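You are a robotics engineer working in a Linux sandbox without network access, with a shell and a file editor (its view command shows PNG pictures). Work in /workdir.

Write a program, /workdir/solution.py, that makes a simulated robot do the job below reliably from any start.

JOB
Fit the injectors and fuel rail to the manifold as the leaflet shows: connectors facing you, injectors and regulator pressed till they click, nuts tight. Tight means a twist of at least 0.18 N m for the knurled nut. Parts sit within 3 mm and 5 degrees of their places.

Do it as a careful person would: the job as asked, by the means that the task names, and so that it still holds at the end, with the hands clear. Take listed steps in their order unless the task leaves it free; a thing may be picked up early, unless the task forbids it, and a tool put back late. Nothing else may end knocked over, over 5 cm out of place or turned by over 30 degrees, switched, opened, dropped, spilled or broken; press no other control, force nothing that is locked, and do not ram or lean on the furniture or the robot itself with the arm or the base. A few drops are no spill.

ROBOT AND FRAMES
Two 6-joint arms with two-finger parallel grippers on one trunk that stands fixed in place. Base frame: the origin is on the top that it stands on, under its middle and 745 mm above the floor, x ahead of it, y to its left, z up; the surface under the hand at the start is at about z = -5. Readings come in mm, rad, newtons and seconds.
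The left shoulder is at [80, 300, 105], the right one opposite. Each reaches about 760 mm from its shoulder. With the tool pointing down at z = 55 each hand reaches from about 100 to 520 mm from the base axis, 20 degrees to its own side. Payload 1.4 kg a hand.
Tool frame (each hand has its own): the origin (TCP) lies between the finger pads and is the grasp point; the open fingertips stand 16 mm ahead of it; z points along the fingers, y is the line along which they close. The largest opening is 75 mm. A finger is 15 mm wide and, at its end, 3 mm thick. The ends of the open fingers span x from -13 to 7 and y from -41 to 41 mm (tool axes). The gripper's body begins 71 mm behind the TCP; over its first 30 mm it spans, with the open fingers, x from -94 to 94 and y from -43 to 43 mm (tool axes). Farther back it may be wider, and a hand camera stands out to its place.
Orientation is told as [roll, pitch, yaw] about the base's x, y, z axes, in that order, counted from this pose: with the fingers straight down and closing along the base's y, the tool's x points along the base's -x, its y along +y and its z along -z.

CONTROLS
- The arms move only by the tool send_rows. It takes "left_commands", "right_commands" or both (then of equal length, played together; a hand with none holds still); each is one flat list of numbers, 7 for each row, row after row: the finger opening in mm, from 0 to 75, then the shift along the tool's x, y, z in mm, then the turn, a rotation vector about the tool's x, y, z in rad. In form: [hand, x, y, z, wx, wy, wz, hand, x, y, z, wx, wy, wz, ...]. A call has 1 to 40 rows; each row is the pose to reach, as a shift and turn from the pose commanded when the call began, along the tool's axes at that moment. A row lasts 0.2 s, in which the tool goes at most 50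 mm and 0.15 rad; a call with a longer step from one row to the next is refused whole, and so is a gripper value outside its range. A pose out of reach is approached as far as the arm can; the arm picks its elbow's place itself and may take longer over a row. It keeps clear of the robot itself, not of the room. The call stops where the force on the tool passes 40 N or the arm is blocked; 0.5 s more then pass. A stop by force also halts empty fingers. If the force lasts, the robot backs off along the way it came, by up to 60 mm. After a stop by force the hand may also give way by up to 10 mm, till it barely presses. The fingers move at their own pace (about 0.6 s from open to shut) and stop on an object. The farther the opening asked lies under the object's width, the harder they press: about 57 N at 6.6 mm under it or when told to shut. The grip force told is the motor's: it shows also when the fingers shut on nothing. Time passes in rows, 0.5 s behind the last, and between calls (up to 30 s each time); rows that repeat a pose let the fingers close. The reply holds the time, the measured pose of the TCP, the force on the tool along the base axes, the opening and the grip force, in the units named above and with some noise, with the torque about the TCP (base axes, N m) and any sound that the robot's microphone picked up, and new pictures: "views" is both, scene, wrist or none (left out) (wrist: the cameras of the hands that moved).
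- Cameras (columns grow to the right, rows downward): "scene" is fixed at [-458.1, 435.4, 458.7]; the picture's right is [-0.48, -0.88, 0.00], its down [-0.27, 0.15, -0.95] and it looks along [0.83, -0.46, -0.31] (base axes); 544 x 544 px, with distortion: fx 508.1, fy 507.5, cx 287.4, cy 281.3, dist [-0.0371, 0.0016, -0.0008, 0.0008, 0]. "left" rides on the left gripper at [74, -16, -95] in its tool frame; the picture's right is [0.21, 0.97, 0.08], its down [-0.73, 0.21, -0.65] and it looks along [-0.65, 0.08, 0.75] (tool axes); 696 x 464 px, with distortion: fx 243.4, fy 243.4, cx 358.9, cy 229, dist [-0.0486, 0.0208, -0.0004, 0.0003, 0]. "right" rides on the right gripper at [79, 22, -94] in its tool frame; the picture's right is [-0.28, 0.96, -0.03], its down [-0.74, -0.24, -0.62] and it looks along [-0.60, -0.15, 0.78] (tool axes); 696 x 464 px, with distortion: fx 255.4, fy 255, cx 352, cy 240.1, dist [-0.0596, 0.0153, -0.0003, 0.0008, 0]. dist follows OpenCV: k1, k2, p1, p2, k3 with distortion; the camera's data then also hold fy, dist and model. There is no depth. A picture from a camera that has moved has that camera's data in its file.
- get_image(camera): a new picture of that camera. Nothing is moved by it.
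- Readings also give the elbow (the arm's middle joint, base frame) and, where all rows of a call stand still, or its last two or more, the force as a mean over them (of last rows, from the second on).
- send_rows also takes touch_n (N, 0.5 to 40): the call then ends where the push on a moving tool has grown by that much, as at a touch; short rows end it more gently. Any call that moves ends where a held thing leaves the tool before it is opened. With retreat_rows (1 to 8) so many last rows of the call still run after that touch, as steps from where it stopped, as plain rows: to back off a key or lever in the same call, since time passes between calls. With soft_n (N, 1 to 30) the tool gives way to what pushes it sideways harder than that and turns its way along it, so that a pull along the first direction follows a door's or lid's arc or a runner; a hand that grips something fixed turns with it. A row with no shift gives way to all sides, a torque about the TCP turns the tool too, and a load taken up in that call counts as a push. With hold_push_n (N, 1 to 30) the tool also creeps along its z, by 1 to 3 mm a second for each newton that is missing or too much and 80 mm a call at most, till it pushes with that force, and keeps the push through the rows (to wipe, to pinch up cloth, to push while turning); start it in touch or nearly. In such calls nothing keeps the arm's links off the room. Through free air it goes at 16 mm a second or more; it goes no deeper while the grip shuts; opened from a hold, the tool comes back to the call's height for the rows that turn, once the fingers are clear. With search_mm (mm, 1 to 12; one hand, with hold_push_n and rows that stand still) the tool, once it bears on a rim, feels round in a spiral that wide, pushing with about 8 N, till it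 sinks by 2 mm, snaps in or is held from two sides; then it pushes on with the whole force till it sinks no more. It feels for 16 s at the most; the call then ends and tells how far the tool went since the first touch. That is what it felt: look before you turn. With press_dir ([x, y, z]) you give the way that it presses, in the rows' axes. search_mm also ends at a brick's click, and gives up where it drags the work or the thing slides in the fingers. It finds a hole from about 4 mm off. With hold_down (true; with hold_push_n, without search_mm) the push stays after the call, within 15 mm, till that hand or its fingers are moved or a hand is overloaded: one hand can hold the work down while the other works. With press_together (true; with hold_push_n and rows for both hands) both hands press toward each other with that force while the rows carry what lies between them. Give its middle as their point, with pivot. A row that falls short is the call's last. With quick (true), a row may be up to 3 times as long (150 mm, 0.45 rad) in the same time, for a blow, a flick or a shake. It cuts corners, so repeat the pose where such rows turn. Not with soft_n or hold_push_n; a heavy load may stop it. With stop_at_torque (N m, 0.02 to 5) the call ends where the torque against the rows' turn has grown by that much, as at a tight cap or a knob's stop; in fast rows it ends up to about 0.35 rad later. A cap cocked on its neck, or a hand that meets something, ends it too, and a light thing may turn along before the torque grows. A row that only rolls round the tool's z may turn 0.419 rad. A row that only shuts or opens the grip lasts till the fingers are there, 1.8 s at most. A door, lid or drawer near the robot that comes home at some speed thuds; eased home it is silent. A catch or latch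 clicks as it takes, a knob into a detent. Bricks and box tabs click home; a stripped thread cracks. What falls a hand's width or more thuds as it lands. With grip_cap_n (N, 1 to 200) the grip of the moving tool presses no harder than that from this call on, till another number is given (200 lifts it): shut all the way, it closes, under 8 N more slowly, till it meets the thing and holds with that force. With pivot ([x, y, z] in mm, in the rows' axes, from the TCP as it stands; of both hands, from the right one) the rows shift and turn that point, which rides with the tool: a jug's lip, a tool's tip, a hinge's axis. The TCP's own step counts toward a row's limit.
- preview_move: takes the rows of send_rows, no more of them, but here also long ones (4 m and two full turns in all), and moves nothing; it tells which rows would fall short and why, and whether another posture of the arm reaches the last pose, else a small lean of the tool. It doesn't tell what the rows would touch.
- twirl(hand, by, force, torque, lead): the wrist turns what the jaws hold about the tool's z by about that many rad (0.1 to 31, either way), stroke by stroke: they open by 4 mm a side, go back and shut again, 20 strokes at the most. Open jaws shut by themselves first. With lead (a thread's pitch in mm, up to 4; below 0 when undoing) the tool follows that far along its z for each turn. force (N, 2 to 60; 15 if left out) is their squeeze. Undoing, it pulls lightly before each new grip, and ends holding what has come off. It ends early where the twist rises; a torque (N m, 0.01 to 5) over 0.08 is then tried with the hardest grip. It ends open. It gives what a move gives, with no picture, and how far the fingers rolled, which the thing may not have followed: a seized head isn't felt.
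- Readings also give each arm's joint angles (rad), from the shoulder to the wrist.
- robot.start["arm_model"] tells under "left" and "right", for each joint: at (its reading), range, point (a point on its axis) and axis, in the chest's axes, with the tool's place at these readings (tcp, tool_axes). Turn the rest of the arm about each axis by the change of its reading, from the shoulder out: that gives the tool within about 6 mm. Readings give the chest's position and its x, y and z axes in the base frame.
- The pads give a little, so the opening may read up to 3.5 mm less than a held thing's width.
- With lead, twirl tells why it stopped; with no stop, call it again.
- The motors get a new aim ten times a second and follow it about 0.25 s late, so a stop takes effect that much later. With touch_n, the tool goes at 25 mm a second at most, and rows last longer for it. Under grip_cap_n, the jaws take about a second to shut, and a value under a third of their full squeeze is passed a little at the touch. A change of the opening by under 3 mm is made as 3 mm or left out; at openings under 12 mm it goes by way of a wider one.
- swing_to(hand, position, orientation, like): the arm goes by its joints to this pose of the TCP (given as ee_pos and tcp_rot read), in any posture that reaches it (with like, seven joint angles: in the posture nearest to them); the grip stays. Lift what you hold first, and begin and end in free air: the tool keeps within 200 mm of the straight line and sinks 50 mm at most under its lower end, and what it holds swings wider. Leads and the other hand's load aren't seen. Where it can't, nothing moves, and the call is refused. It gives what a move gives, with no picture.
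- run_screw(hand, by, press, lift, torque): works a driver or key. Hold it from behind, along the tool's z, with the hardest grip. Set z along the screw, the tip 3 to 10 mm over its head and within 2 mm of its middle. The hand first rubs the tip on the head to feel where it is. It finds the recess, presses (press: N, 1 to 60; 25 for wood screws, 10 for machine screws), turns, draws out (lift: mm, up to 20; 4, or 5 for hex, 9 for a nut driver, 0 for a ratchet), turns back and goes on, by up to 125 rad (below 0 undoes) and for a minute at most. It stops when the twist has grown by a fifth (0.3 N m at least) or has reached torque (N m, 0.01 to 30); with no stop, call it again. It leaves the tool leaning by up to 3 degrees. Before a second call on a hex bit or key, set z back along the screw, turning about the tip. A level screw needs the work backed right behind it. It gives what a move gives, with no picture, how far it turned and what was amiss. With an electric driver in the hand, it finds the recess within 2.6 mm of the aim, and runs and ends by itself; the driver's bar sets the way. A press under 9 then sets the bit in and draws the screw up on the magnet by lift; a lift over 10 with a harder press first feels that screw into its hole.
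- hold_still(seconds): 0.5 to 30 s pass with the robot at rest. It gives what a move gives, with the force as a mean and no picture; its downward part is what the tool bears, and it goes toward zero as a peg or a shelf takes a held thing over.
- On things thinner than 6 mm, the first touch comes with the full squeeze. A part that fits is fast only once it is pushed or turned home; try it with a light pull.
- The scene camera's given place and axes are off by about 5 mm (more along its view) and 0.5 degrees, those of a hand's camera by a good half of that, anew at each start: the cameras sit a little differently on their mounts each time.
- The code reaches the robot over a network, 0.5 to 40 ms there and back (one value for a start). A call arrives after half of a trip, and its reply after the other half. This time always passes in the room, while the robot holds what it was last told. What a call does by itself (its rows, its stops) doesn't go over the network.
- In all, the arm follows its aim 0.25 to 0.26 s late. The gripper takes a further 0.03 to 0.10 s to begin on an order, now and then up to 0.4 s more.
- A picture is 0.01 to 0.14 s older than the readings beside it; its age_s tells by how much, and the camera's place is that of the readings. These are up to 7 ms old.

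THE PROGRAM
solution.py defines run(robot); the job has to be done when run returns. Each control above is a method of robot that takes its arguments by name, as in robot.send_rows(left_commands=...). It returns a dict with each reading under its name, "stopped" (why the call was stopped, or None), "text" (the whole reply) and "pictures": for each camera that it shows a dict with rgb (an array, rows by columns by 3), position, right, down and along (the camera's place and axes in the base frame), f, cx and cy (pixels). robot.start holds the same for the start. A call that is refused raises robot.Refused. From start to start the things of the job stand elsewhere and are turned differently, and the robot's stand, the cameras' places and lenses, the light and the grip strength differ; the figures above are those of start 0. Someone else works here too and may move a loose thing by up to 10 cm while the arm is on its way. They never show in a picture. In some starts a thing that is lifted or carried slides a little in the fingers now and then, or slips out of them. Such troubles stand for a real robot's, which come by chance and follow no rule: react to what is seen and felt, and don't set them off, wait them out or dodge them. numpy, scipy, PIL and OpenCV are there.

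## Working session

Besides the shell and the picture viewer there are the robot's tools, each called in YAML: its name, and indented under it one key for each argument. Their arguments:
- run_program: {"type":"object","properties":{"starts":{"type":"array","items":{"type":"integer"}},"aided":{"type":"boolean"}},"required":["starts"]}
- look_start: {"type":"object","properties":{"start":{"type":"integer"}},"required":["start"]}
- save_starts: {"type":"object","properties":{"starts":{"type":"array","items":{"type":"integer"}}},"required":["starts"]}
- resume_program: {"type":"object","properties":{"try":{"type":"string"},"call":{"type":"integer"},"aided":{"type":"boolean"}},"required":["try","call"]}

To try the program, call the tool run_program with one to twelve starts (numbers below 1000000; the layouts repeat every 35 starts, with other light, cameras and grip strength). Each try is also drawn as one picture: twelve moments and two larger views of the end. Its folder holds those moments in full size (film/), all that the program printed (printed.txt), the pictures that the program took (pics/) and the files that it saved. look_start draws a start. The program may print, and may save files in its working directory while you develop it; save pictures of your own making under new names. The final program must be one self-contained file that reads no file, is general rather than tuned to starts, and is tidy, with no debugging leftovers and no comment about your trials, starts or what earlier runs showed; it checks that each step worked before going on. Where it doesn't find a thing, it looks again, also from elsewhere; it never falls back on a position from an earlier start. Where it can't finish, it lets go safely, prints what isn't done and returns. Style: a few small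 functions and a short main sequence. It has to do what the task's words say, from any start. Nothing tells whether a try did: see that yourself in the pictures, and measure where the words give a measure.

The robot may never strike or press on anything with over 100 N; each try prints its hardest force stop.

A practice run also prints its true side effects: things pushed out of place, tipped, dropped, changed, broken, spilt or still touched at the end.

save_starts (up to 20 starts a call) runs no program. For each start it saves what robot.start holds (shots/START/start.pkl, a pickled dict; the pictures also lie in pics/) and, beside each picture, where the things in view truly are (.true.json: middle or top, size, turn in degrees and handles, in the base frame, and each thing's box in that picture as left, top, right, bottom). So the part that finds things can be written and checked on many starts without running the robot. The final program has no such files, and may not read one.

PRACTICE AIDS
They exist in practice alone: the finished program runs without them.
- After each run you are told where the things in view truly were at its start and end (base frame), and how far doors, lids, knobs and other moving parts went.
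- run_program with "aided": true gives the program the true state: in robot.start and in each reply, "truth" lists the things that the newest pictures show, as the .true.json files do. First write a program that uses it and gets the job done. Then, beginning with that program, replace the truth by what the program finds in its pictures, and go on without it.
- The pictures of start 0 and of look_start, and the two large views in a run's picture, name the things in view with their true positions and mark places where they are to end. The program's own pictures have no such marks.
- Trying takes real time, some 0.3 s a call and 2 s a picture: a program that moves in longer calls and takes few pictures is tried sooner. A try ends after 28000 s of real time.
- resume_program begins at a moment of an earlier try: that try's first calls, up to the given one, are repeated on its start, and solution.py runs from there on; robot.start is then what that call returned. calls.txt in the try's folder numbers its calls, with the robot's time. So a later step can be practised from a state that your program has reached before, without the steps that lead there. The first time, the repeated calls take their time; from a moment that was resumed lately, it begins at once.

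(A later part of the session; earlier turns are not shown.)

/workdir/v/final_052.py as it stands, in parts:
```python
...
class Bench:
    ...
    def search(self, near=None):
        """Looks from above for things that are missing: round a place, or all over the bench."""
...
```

run_program:
  starts: [137,108,109,110,111,112,113,114,115,116]
  aided: false

```text
start 137: the program ran to its end; ended at 2391 s after 1594 calls; force stops 0; side effects: none; picture: runs/052_start137/film.png
truly, at the start (base frame, mm): injector seal middle [148.0, -201.0, 3.0], turned -126.0 degrees; injector seal middle [387.0, 235.0, 3.0], turned -68.0 degrees; injector seal middle [136.0, 133.0, 3.0], turned 43.0 degrees; injector seal middle [553.0, -526.0, 3.0], turned -44.0 degrees; fuel rail middle [269.0, -235.0, 20.0], turned 101.0 degrees; rail spacer middle [425.0, -365.0, 29.0], turned 165.0 degrees; rail spacer middle [332.0, -557.0, 29.0], turned 176.0 degrees; orange injector middle [236.0, 222.0, 7.0], turned -115.0 degrees; orange injector middle [400.0, 45.0, 7.0], turned 125.0 degrees; orange injector middle [169.0, 205.0, 7.0], turned 14.0 degrees; orange injector middle [94.0, 30.0, 7.0], turned 7.0 degrees; knurled nut middle [434.0, -413.0, 5.0], turned 104.0 degrees; knurled nut middle [195.0, 40.0, 5.0], turned 179.0 degrees; pressure regulator middle [185.0, -475.0, 16.0], turned -104.0 degrees; injector stand middle [316.0, 113.0, 11.0], turned -84.0 degrees; leaflet middle [628.0, -128.0, 138.0], turned -75.0 degrees
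truly, at the end (base frame, mm): injector seal middle [385.0, -292.0, 42.0], turned 15.0 degrees; injector seal middle [349.0, -155.0, 42.0], turned -8.0 degrees; injector seal middle [367.0, -224.0, 42.0], turned -109.0 degrees; fuel rail middle [370.0, -190.0, 118.0], turned -76.0 degrees; rail spacer middle [363.0, -115.0, 71.0], turned 134.0 degrees; rail spacer middle [398.0, -252.0, 71.0], turned -90.0 degrees; orange injector middle [360.0, -226.0, 69.0], turned -75.0 degrees; orange injector middle [325.0, -89.0, 69.0], turned -76.0 degrees; orange injector middle [378.0, -294.0, 69.0], turned -77.0 degrees; orange injector middle [343.0, -157.0, 69.0], turned -76.0 degrees; knurled nut middle [399.0, -252.0, 114.0], turned 71.0 degrees; knurled nut middle [364.0, -115.0, 114.0], turned 4.0 degrees; pressure regulator middle [393.0, -326.0, 156.0], turned -140.0 degrees; regulator stand middle [303.0, -490.0, 7.0], turned -124.0 degrees; leaflet middle [317.0, 557.0, 138.0], turned -166.0 degrees; injector stand middle [316.0, 113.0, 11.0], turned -84.0 degrees
Taking up the injector anew, as the injector is gone.
All parts are fitted.

start 108: the program ran to its end; ended at 2375 s after 1587 calls; force stops 1, the hardest at 40 N; side effects: none; picture: runs/052_start108/film.png
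truly, at the start (base frame, mm): injector seal middle [496.0, 181.0, 0.0], turned 42.0 degrees; injector seal middle [313.0, 237.0, 0.0], turned 61.0 degrees; injector seal middle [155.0, 363.0, 0.0], turned 7.0 degrees; injector seal middle [568.0, 234.0, 0.0], turned 5.0 degrees; fuel rail middle [297.0, -23.0, 19.0], turned -118.0 degrees; rail spacer middle [335.0, -210.0, 26.0], turned -171.0 degrees; orange injector middle [410.0, 450.0, 4.0], turned 41.0 degrees; orange injector middle [268.0, 318.0, 4.0], turned -71.0 degrees; orange injector middle [324.0, 208.0, 4.0], turned -84.0 degrees; orange injector middle [615.0, 360.0, 4.0], turned 136.0 degrees; knurled nut middle [427.0, -317.0, 2.0], turned 8.0 degrees; pressure regulator middle [171.0, -42.0, 13.0], turned -85.0 degrees; injector stand middle [432.0, 246.0, 14.0], turned -107.0 degrees; regulator stand middle [258.0, -217.0, 4.0], turned -55.0 degrees; leaflet middle [640.0, -39.0, 134.0], turned -93.0 degrees
truly, at the end (base frame, mm): injector seal middle [399.0, 102.0, 40.0], turned 28.0 degrees; injector seal middle [391.0, 29.0, 40.0], turned -167.0 degrees; injector seal middle [375.0, -116.0, 40.0], turned 121.0 degrees; injector seal middle [383.0, -44.0, 40.0], turned 101.0 degrees; fuel rail middle [399.0, -12.0, 119.0], turned -97.0 degrees; rail spacer middle [403.0, -83.0, 71.0], turned -105.0 degrees; rail spacer middle [420.0, 62.0, 71.0], turned -172.0 degrees; orange injector middle [367.0, -116.0, 68.0], turned -96.0 degrees; orange injector middle [384.0, 30.0, 68.0], turned -97.0 degrees; orange injector middle [392.0, 102.0, 68.0], turned -96.0 degrees; orange injector middle [376.0, -43.0, 68.0], turned -97.0 degrees; knurled nut middle [403.0, -83.0, 115.0], turned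 43.0 degrees; knurled nut middle [420.0, 63.0, 115.0], turned -72.0 degrees; pressure regulator middle [369.0, -153.0, 159.0], turned -158.0 degrees; regulator stand middle [258.0, -217.0, 4.0], turned -55.0 degrees; injector stand middle [432.0, 246.0, 14.0], turned -107.0 degrees
Taking up the seal anew, as the right arm stopped: stopped in row 12 (right hand): the force on the tool passed its limit at 40 N (the readings are from after the stop); the commanded pose is now the measured one.
All parts are fitted.

start 109: the program ran to its end; ended at 2368 s after 1577 calls; force stops 1, the hardest at 40 N; side effects: none; picture: runs/052_start109/film.png
truly, at the start (base frame, mm): injector seal middle [410.0, -310.0, -4.0], turned -164.0 degrees; injector seal middle [443.0, 121.0, -4.0], turned 47.0 degrees; injector seal middle [237.0, 34.0, -4.0], turned -133.0 degrees; fuel rail middle [206.0, -195.0, 13.0], turned -82.0 degrees; rail spacer middle [476.0, -285.0, 22.0], turned -92.0 degrees; rail spacer middle [434.0, -440.0, 22.0], turned 135.0 degrees; orange injector middle [538.0, 290.0, 0.0], turned 62.0 degrees; orange injector middle [261.0, -56.0, 0.0], turned -167.0 degrees; orange injector middle [107.0, 71.0, 0.0], turned -54.0 degrees; orange injector middle [448.0, 255.0, 0.0], turned 7.0 degrees; knurled nut middle [300.0, 121.0, -2.0], turned -179.0 degrees; knurled nut middle [266.0, -481.0, -2.0], turned 91.0 degrees; pressure regulator middle [561.0, -364.0, 9.0], turned -20.0 degrees; regulator stand middle [363.0, -370.0, 19.0], turned 66.0 degrees; injector stand middle [323.0, 255.0, 4.0], turned -86.0 degrees; leaflet middle [632.0, 1.0, 131.0], turned -78.0 degrees
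truly, at the end (base frame, mm): injector seal middle [393.0, -121.0, 35.0], turned -105.0 degrees; injector seal middle [371.0, 20.0, 35.0], turned -113.0 degrees; injector seal middle [405.0, -191.0, 35.0], turned 169.0 degrees; injector seal middle [383.0, -50.0, 35.0], turned -179.0 degrees; fuel rail middle [401.0, -87.0, 113.0], turned -81.0 degrees; rail spacer middle [401.0, -12.0, 65.0], turned -88.0 degrees; rail spacer middle [423.0, -152.0, 65.0], turned -166.0 degrees; orange injector middle [398.0, -193.0, 63.0], turned -81.0 degrees; orange injector middle [365.0, 19.0, 63.0], turned -81.0 degrees; orange injector middle [376.0, -51.0, 62.0], turned -82.0 degrees; orange injector middle [387.0, -122.0, 62.0], turned -82.0 degrees; knurled nut middle [401.0, -11.0, 108.0], turned -149.0 degrees; knurled nut middle [423.0, -152.0, 108.0], turned -96.0 degrees; pressure regulator middle [409.0, -228.0, 151.0], turned -144.0 degrees; regulator stand middle [363.0, -370.0, 19.0], turned 66.0 degrees; injector stand middle [323.0, 255.0, 4.0], turned -86.0 degrees
Taking up the seal anew, as the right arm stopped: stopped in row 12 (right hand): the force on the tool passed its limit at 40 N (the readings are from after the stop); the commanded pose is now the measured one.
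Taking up the nut anew, as the nut is gone.
All parts are fitted.

start 110: the program ran to its end; ended at 2920 s after 1976 calls; force stops 0; side effects: none; picture: runs/052_start110/film.png
truly, at the start (base frame, mm): injector seal middle [166.0, 204.0, -2.0], turned -6.0 degrees; injector seal middle [346.0, -172.0, -2.0], turned 82.0 degrees; injector seal middle [420.0, 438.0, -2.0], turned -68.0 degrees; injector seal middle [106.0, -96.0, -2.0], turned -58.0 degrees; fuel rail middle [268.0, 82.0, 18.0], turned -104.0 degrees; rail spacer middle [443.0, -244.0, 28.0], turned 147.0 degrees; rail spacer middle [359.0, -122.0, 28.0], turned 102.0 degrees; orange injector middle [214.0, 252.0, 3.0], turned -107.0 degrees; orange injector middle [385.0, 349.0, 3.0], turned 164.0 degrees; orange injector middle [563.0, 368.0, 3.0], turned 114.0 degrees; orange injector middle [305.0, 359.0, 3.0], turned -111.0 degrees; knurled nut middle [388.0, 407.0, 1.0], turned -66.0 degrees; knurled nut middle [547.0, 508.0, 1.0], turned 38.0 degrees; injector stand middle [481.0, 368.0, 8.0], turned -110.0 degrees; leaflet middle [650.0, 45.0, 133.0], turned -96.0 degrees
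truly, at the end (base frame, mm): injector seal middle [400.0, 125.0, 43.0], turned -74.0 degrees; injector seal middle [415.0, 206.0, 43.0], turned -60.0 degrees; injector seal middle [369.0, -35.0, 43.0], turned -151.0 degrees; fuel rail middle [405.0, 79.0, 132.0], turned -101.0 degrees; rail spacer middle [403.0, 0.0, 78.0], turned 102.0 degrees; rail spacer middle [435.0, 160.0, 78.0], turned 115.0 degrees; orange injector middle [392.0, 126.0, 75.0], turned -99.0 degrees; orange injector middle [361.0, -34.0, 75.0], turned -100.0 degrees; orange injector middle [376.0, 46.0, 75.0], turned -100.0 degrees; orange injector middle [407.0, 207.0, 75.0], turned -101.0 degrees; knurled nut middle [435.0, 160.0, 127.0], turned 48.0 degrees; knurled nut middle [404.0, 0.0, 127.0], turned 59.0 degrees; pressure regulator middle [360.0, -75.0, 176.0], turned -163.0 degrees; regulator stand middle [244.0, -199.0, 3.0], turned -119.0 degrees; injector stand middle [481.0, 368.0, 8.0], turned -110.0 degrees
Taking up the injector anew, as the right arm finds no free way.
Taking up the injector anew, as the right arm stopped: stopped in row 10 (right hand): the held thing left the tool; the commanded pose is now the measured one.
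Taking up the injector anew, as the right arm finds no free way.
Taking up the injector anew, as the right arm finds no free way.
Taking up the injector anew, as the right arm finds no free way.
Taking up the regulator anew, as the regulator is gone.
All parts are fitted.

start 111: the program ran to its end; ended at 2523 s after 1634 calls; force stops 1, the hardest at 40 N; side effects: none; picture: runs/052_start111/film.png
truly, at the start (base frame, mm): injector seal middle [564.0, 113.0, 4.0], turned 168.0 degrees; injector seal middle [480.0, 237.0, 4.0], turned -19.0 degrees; injector seal middle [497.0, -321.0, 4.0], turned 149.0 degrees; fuel rail middle [252.0, -177.0, 23.0], turned -88.0 degrees; rail spacer middle [444.0, -361.0, 32.0], turned 146.0 degrees; rail spacer middle [419.0, -302.0, 32.0], turned 36.0 degrees; orange injector middle [513.0, 129.0, 8.0], turned 70.0 degrees; orange injector middle [259.0, 63.0, 8.0], turned -169.0 degrees; orange injector middle [338.0, -63.0, 16.0], turned -23.0 degrees; orange injector middle [122.0, 88.0, 8.0], turned 134.0 degrees; knurled nut middle [141.0, 25.0, 6.0], turned -139.0 degrees; knurled nut middle [548.0, -304.0, 6.0], turned 84.0 degrees; pressure regulator middle [263.0, -440.0, 18.0], turned -113.0 degrees; injector stand middle [379.0, 217.0, 13.0], turned -56.0 degrees; regulator stand middle [357.0, -418.0, 9.0], turned -94.0 degrees; leaflet middle [675.0, -125.0, 141.0], turned -76.0 degrees
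truly, at the end (base frame, mm): injector seal middle [417.0, -214.0, 47.0], turned -136.0 degrees; injector seal middle [384.0, -62.0, 47.0], turned 143.0 degrees; injector seal middle [401.0, -138.0, 47.0], turned -162.0 degrees; fuel rail middle [406.0, -101.0, 131.0], turned -78.0 degrees; rail spacer middle [434.0, -171.0, 79.0], turned 94.0 degrees; rail spacer middle [402.0, -18.0, 79.0], turned -20.0 degrees; orange injector middle [393.0, -139.0, 77.0], turned -80.0 degrees; orange injector middle [377.0, -64.0, 77.0], turned -77.0 degrees; orange injector middle [360.0, 13.0, 77.0], turned -77.0 degrees; orange injector middle [410.0, -216.0, 77.0], turned -77.0 degrees; knurled nut middle [402.0, -18.0, 126.0], turned -157.0 degrees; knurled nut middle [435.0, -170.0, 126.0], turned -174.0 degrees; pressure regulator middle [424.0, -253.0, 173.0], turned -130.0 degrees; regulator stand middle [357.0, -418.0, 9.0], turned -94.0 degrees; injector stand middle [379.0, 217.0, 13.0], turned -56.0 degrees
Taking up the seal anew, as no hand can take the seal.
Taking up the seal anew, as the right arm stopped: stopped in row 10 (right hand): the force on the tool passed its limit at 40 N (the readings are from after the stop); the commanded pose is now the measured one.
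Taking up the injector anew, as the left arm stopped: stopped in row 5 (left hand): the held thing left the tool; the commanded pose is now the measured one.
Taking up the injector anew, as the left arm stopped: stopped in row 5 (left hand): the held thing left the tool; the commanded pose is now the measured one.
All parts are fitted.

start 112: the program ran to its end; ended at 2198 s after 1510 calls; force stops 0; side effects: none; picture: runs/052_start112/film.png
truly, at the start (base frame, mm): injector seal middle [241.0, -385.0, 1.0], turned -132.0 degrees; injector seal middle [506.0, -354.0, 1.0], turned 119.0 degrees; injector seal middle [255.0, 269.0, 1.0], turned -153.0 degrees; fuel rail middle [263.0, -73.0, 18.0], turned -94.0 degrees; rail spacer middle [570.0, -330.0, 27.0], turned -141.0 degrees; rail spacer middle [239.0, -289.0, 27.0], turned -127.0 degrees; orange injector middle [289.0, 422.0, 5.0], turned -153.0 degrees; orange injector middle [425.0, 278.0, 5.0], turned -174.0 degrees; orange injector middle [431.0, -7.0, 45.0], turned -62.0 degrees; knurled nut middle [482.0, 187.0, 3.0], turned 128.0 degrees; knurled nut middle [274.0, 196.0, 3.0], turned 40.0 degrees; pressure regulator middle [404.0, -298.0, 14.0], turned -151.0 degrees; regulator stand middle [360.0, -337.0, 24.0], turned -65.0 degrees; injector stand middle [347.0, 337.0, 9.0], turned -121.0 degrees; leaflet middle [668.0, -12.0, 127.0], turned -78.0 degrees
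truly, at the end (base frame, mm): injector seal middle [409.0, -106.0, 40.0], turned 120.0 degrees; fuel rail middle [399.0, -1.0, 118.0], turned -78.0 degrees; rail spacer middle [426.0, -65.0, 71.0], turned -128.0 degrees; rail spacer middle [397.0, 75.0, 71.0], turned -46.0 degrees; orange injector middle [388.0, -37.0, 68.0], turned -77.0 degrees; orange injector middle [402.0, -107.0, 68.0], turned -79.0 degrees; orange injector middle [373.0, 33.0, 68.0], turned -78.0 degrees; orange injector middle [358.0, 104.0, 68.0], turned -78.0 degrees; knurled nut middle [396.0, 75.0, 114.0], turned 64.0 degrees; knurled nut middle [426.0, -65.0, 114.0], turned 153.0 degrees; pressure regulator middle [416.0, -141.0, 157.0], turned 132.0 degrees; regulator stand middle [360.0, -337.0, 24.0], turned -65.0 degrees; injector stand middle [347.0, 337.0, 9.0], turned -121.0 degrees
All parts are fitted.

start 113: the program ran to its end; ended at 2329 s after 1562 calls; force stops 0; side effects: none; picture: runs/052_start113/film.png
truly, at the start (base frame, mm): injector seal middle [319.0, -13.0, 5.0], turned 160.0 degrees; injector seal middle [288.0, 125.0, 5.0], turned -8.0 degrees; injector seal middle [474.0, -408.0, 5.0], turned -157.0 degrees; injector seal middle [432.0, 288.0, 5.0], turned 148.0 degrees; fuel rail middle [189.0, -127.0, 25.0], turned -66.0 degrees; rail spacer middle [416.0, -441.0, 35.0], turned 165.0 degrees; rail spacer middle [423.0, -239.0, 35.0], turned 150.0 degrees; orange injector middle [198.0, 187.0, 10.0], turned 162.0 degrees; orange injector middle [311.0, -140.0, 10.0], turned -70.0 degrees; orange injector middle [388.0, 130.0, 55.0], turned 19.0 degrees; orange injector middle [202.0, 341.0, 10.0], turned 173.0 degrees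; knurled nut middle [307.0, 73.0, 8.0], turned -166.0 degrees; knurled nut middle [447.0, -350.0, 8.0], turned 116.0 degrees; pressure regulator middle [601.0, -351.0, 20.0], turned -34.0 degrees; injector stand middle [333.0, 270.0, 15.0], turned -82.0 degrees; regulator stand middle [355.0, -354.0, 10.0], turned -28.0 degrees
truly, at the end (base frame, mm): injector seal middle [392.0, 8.0, 50.0], turned 142.0 degrees; injector seal middle [378.0, 88.0, 50.0], turned 55.0 degrees; injector seal middle [407.0, -70.0, 50.0], turned -52.0 degrees; injector seal middle [422.0, -149.0, 50.0], turned -68.0 degrees; fuel rail middle [414.0, -33.0, 137.0], turned -80.0 degrees; rail spacer middle [441.0, -105.0, 83.0], turned -107.0 degrees; rail spacer middle [413.0, 52.0, 83.0], turned 152.0 degrees; orange injector middle [371.0, 86.0, 80.0], turned -80.0 degrees; orange injector middle [385.0, 7.0, 80.0], turned -79.0 degrees; orange injector middle [400.0, -72.0, 80.0], turned -79.0 degrees; orange injector middle [414.0, -151.0, 80.0], turned -79.0 degrees; knurled nut middle [413.0, 53.0, 131.0], turned 62.0 degrees; knurled nut middle [441.0, -105.0, 131.0], turned 48.0 degrees; pressure regulator middle [428.0, -190.0, 179.0], turned 84.0 degrees; regulator stand middle [355.0, -354.0, 10.0], turned -28.0 degrees; injector stand middle [333.0, 270.0, 15.0], turned -82.0 degrees
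All parts are fitted.

start 114: the program ran to its end; ended at 2533 s after 1810 calls; force stops 0; side effects: none; picture: runs/052_start114/film.png
truly, at the start (base frame, mm): injector seal middle [219.0, 307.0, 1.0], turned 58.0 degrees; injector seal middle [123.0, -236.0, 1.0], turned -125.0 degrees; injector seal middle [497.0, 107.0, 1.0], turned -27.0 degrees; fuel rail middle [153.0, -58.0, 18.0], turned -79.0 degrees; rail spacer middle [356.0, -343.0, 27.0], turned 47.0 degrees; rail spacer middle [442.0, -304.0, 27.0], turned -8.0 degrees; orange injector middle [440.0, 346.0, 5.0], turned 124.0 degrees; orange injector middle [370.0, 127.0, 5.0], turned 161.0 degrees; orange injector middle [564.0, 166.0, 5.0], turned -167.0 degrees; orange injector middle [314.0, 162.0, 5.0], turned -78.0 degrees; knurled nut middle [282.0, -478.0, 3.0], turned 176.0 degrees; pressure regulator middle [288.0, -373.0, 14.0], turned 71.0 degrees; injector stand middle [457.0, 213.0, 9.0], turned -99.0 degrees; regulator stand middle [219.0, -316.0, 6.0], turned -111.0 degrees; leaflet middle [627.0, -130.0, 129.0], turned -96.0 degrees; leaflet middle [638.0, 626.0, 129.0], turned 173.0 degrees
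truly, at the end (base frame, mm): injector seal middle [374.0, -192.0, 40.0], turned 61.0 degrees; injector seal middle [405.0, 18.0, 40.0], turned -42.0 degrees; injector seal middle [384.0, -122.0, 40.0], turned -151.0 degrees; fuel rail middle [401.0, -92.0, 117.0], turned -98.0 degrees; rail spacer middle [403.0, -160.0, 70.0], turned 116.0 degrees; rail spacer middle [424.0, -20.0, 70.0], turned 93.0 degrees; orange injector middle [367.0, -191.0, 67.0], turned -99.0 degrees; orange injector middle [398.0, 19.0, 67.0], turned -99.0 degrees; orange injector middle [378.0, -121.0, 68.0], turned -99.0 degrees; orange injector middle [388.0, -51.0, 67.0], turned -98.0 degrees; knurled nut middle [424.0, -20.0, 112.0], turned 149.0 degrees; knurled nut middle [403.0, -160.0, 112.0], turned 143.0 degrees; pressure regulator middle [368.0, -227.0, 155.0], turned -143.0 degrees; regulator stand middle [219.0, -316.0, 6.0], turned -111.0 degrees; injector stand middle [457.0, 213.0, 9.0], turned -99.0 degrees
All parts are fitted.

start 115: the program ran to its end; ended at 2674 s after 1806 calls; force stops 0; side effects: none; picture: runs/052_start115/film.png
truly, at the start (base frame, mm): injector seal middle [203.0, -3.0, 2.0], turned 121.0 degrees; injector seal middle [348.0, 354.0, 2.0], turned -108.0 degrees; injector seal middle [429.0, 369.0, 2.0], turned 62.0 degrees; injector seal middle [608.0, -307.0, 2.0], turned 89.0 degrees; fuel rail middle [290.0, -40.0, 21.0], turned -78.0 degrees; rail spacer middle [435.0, -422.0, 32.0], turned 150.0 degrees; rail spacer middle [382.0, -275.0, 32.0], turned 144.0 degrees; orange injector middle [133.0, 57.0, 6.0], turned 32.0 degrees; orange injector middle [351.0, -5.0, 15.0], turned 12.0 degrees;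 orange injector middle [452.0, 231.0, 6.0], turned -46.0 degrees; orange injector middle [146.0, 224.0, 6.0], turned 129.0 degrees; knurled nut middle [218.0, -188.0, 4.0], turned -131.0 degrees; knurled nut middle [271.0, 197.0, 4.0], turned 59.0 degrees; pressure regulator middle [581.0, -246.0, 17.0], turned -7.0 degrees; regulator stand middle [393.0, -357.0, 7.0], turned -126.0 degrees; injector stand middle [338.0, 237.0, 11.0], turned -67.0 degrees
truly, at the end (base frame, mm): injector seal middle [383.0, 53.0, 47.0], turned -175.0 degrees; injector seal middle [420.0, -107.0, 47.0], turned -117.0 degrees; injector seal middle [439.0, -186.0, 47.0], turned -50.0 degrees; injector seal middle [402.0, -27.0, 47.0], turned 6.0 degrees; fuel rail middle [425.0, -67.0, 135.0], turned -77.0 degrees; rail spacer middle [456.0, -140.0, 81.0], turned -153.0 degrees; rail spacer middle [421.0, 19.0, 81.0], turned 95.0 degrees; orange injector middle [413.0, -109.0, 78.0], turned -76.0 degrees; orange injector middle [376.0, 51.0, 78.0], turned -77.0 degrees; orange injector middle [394.0, -29.0, 78.0], turned -75.0 degrees; orange injector middle [431.0, -188.0, 78.0], turned -76.0 degrees; knurled nut middle [457.0, -140.0, 130.0], turned 103.0 degrees; knurled nut middle [420.0, 19.0, 130.0], turned 125.0 degrees; pressure regulator middle [446.0, -227.0, 179.0], turned -178.0 degrees; injector stand middle [338.0, 237.0, 11.0], turned -67.0 degrees; regulator stand middle [393.0, -357.0, 7.0], turned -126.0 degrees
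All parts are fitted.

start 116: the program ran to its end; ended at 2553 s after 1740 calls; force stops 0; side effects: none; picture: runs/052_start116/film.png
truly, at the start (base frame, mm): injector seal middle [125.0, -12.0, -3.0], turned -40.0 degrees; injector seal middle [309.0, 356.0, -3.0], turned -63.0 degrees; injector seal middle [581.0, 409.0, -3.0], turned 28.0 degrees; injector seal middle [440.0, -259.0, -3.0], turned 18.0 degrees; fuel rail middle [297.0, -3.0, 16.0], turned -85.0 degrees; rail spacer middle [391.0, -190.0, 26.0], turned -40.0 degrees; rail spacer middle [223.0, -80.0, 26.0], turned -141.0 degrees; orange injector middle [237.0, 286.0, 2.0], turned 23.0 degrees; orange injector middle [419.0, 267.0, 2.0], turned 179.0 degrees; orange injector middle [526.0, 256.0, 2.0], turned 44.0 degrees; orange injector middle [584.0, 382.0, 2.0], turned 36.0 degrees; knurled nut middle [212.0, 397.0, 0.0], turned -170.0 degrees; knurled nut middle [242.0, -296.0, 0.0], turned -126.0 degrees; pressure regulator middle [460.0, -338.0, 12.0], turned 59.0 degrees; injector stand middle [380.0, 292.0, 6.0], turned -101.0 degrees; regulator stand middle [359.0, -276.0, 2.0], turned -111.0 degrees
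truly, at the end (base frame, mm): injector seal middle [387.0, 53.0, 41.0], turned -55.0 degrees; injector seal middle [378.0, 132.0, 41.0], turned 40.0 degrees; injector seal middle [404.0, -104.0, 41.0], turned 119.0 degrees; injector seal middle [396.0, -25.0, 41.0], turned 140.0 degrees; fuel rail middle [405.0, 11.0, 127.0], turned -84.0 degrees; rail spacer middle [427.0, -62.0, 74.0], turned -121.0 degrees; rail spacer middle [409.0, 95.0, 74.0], turned -15.0 degrees; orange injector middle [388.0, -26.0, 71.0], turned -85.0 degrees; orange injector middle [370.0, 130.0, 71.0], turned -83.0 degrees; orange injector middle [379.0, 52.0, 71.0], turned -83.0 degrees; orange injector middle [397.0, -105.0, 71.0], turned -84.0 degrees; knurled nut middle [409.0, 95.0, 121.0], turned -143.0 degrees; knurled nut middle [427.0, -62.0, 121.0], turned -61.0 degrees; pressure regulator middle [407.0, -145.0, 169.0], turned 173.0 degrees; regulator stand middle [359.0, -276.0, 2.0], turned -111.0 degrees; injector stand middle [380.0, 292.0, 6.0], turned -101.0 degrees
All parts are fitted.
```

View /workdir/runs/052_start137/film.png

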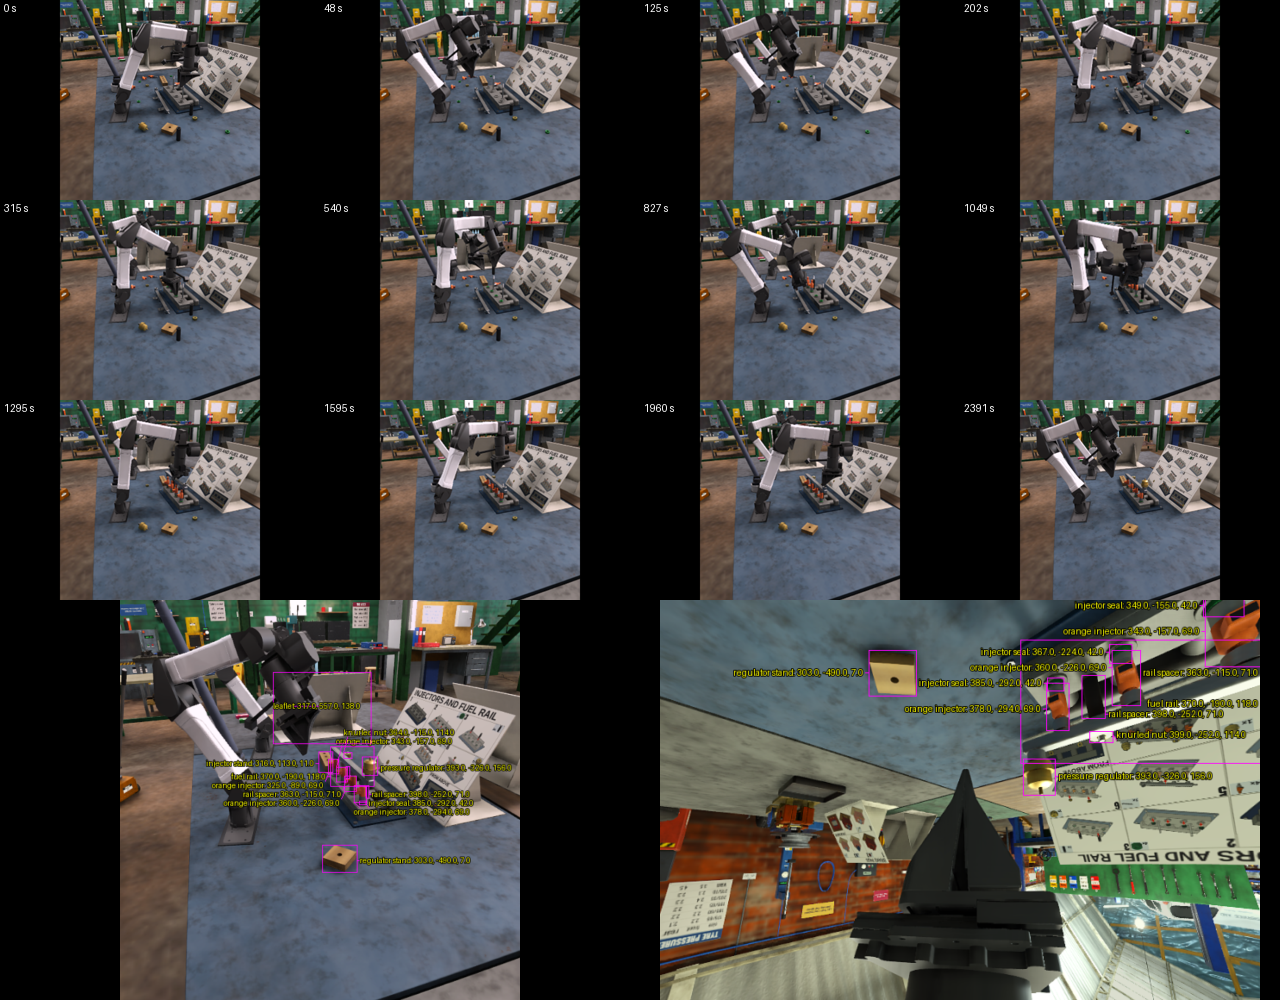

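```bash
cd /workdir; grep -l crack runs/04*/out.txt; cat > t1.py <<'EOF'
import glob,re,numpy as np
free=[];fin=[];early=0
for f in sorted(glob.glob('runs/04[2-7]_*/out.txt')):
    T=[]
    for l in open(f):
        if '      s [' in l: T.append(float(l.strip().rstrip(']').split()[-1]))
        if 'inspect nut' in l and T:
            h=float(re.search(r'height (-?[\d.]+)',l)[1])
            if ' True' in l: fin.append((h,T[-1],T[-2] if len(T)>1 else np.nan));free+=T[:-1]
            else: free+=T
            T=[]
fin=np.array(fin);np.set_printoptions(suppress=True,precision=2)
print(len(free),np.percentile(free,[50,90,99,99.9,100]));print(len(fin));print(np.nanpercentile(fin,[0,5,50,95,100],axis=0))
EOF
python3 t1.py
```

```text
4490 [0.04 0.07 0.21 0.32 0.32]
105
[[-1.    0.33  0.01]
 [ 0.1   0.34  0.02]
 [ 0.6   0.49  0.07]
 [ 1.28  0.72  0.32]
 [ 1.8   0.82  0.32]]
```

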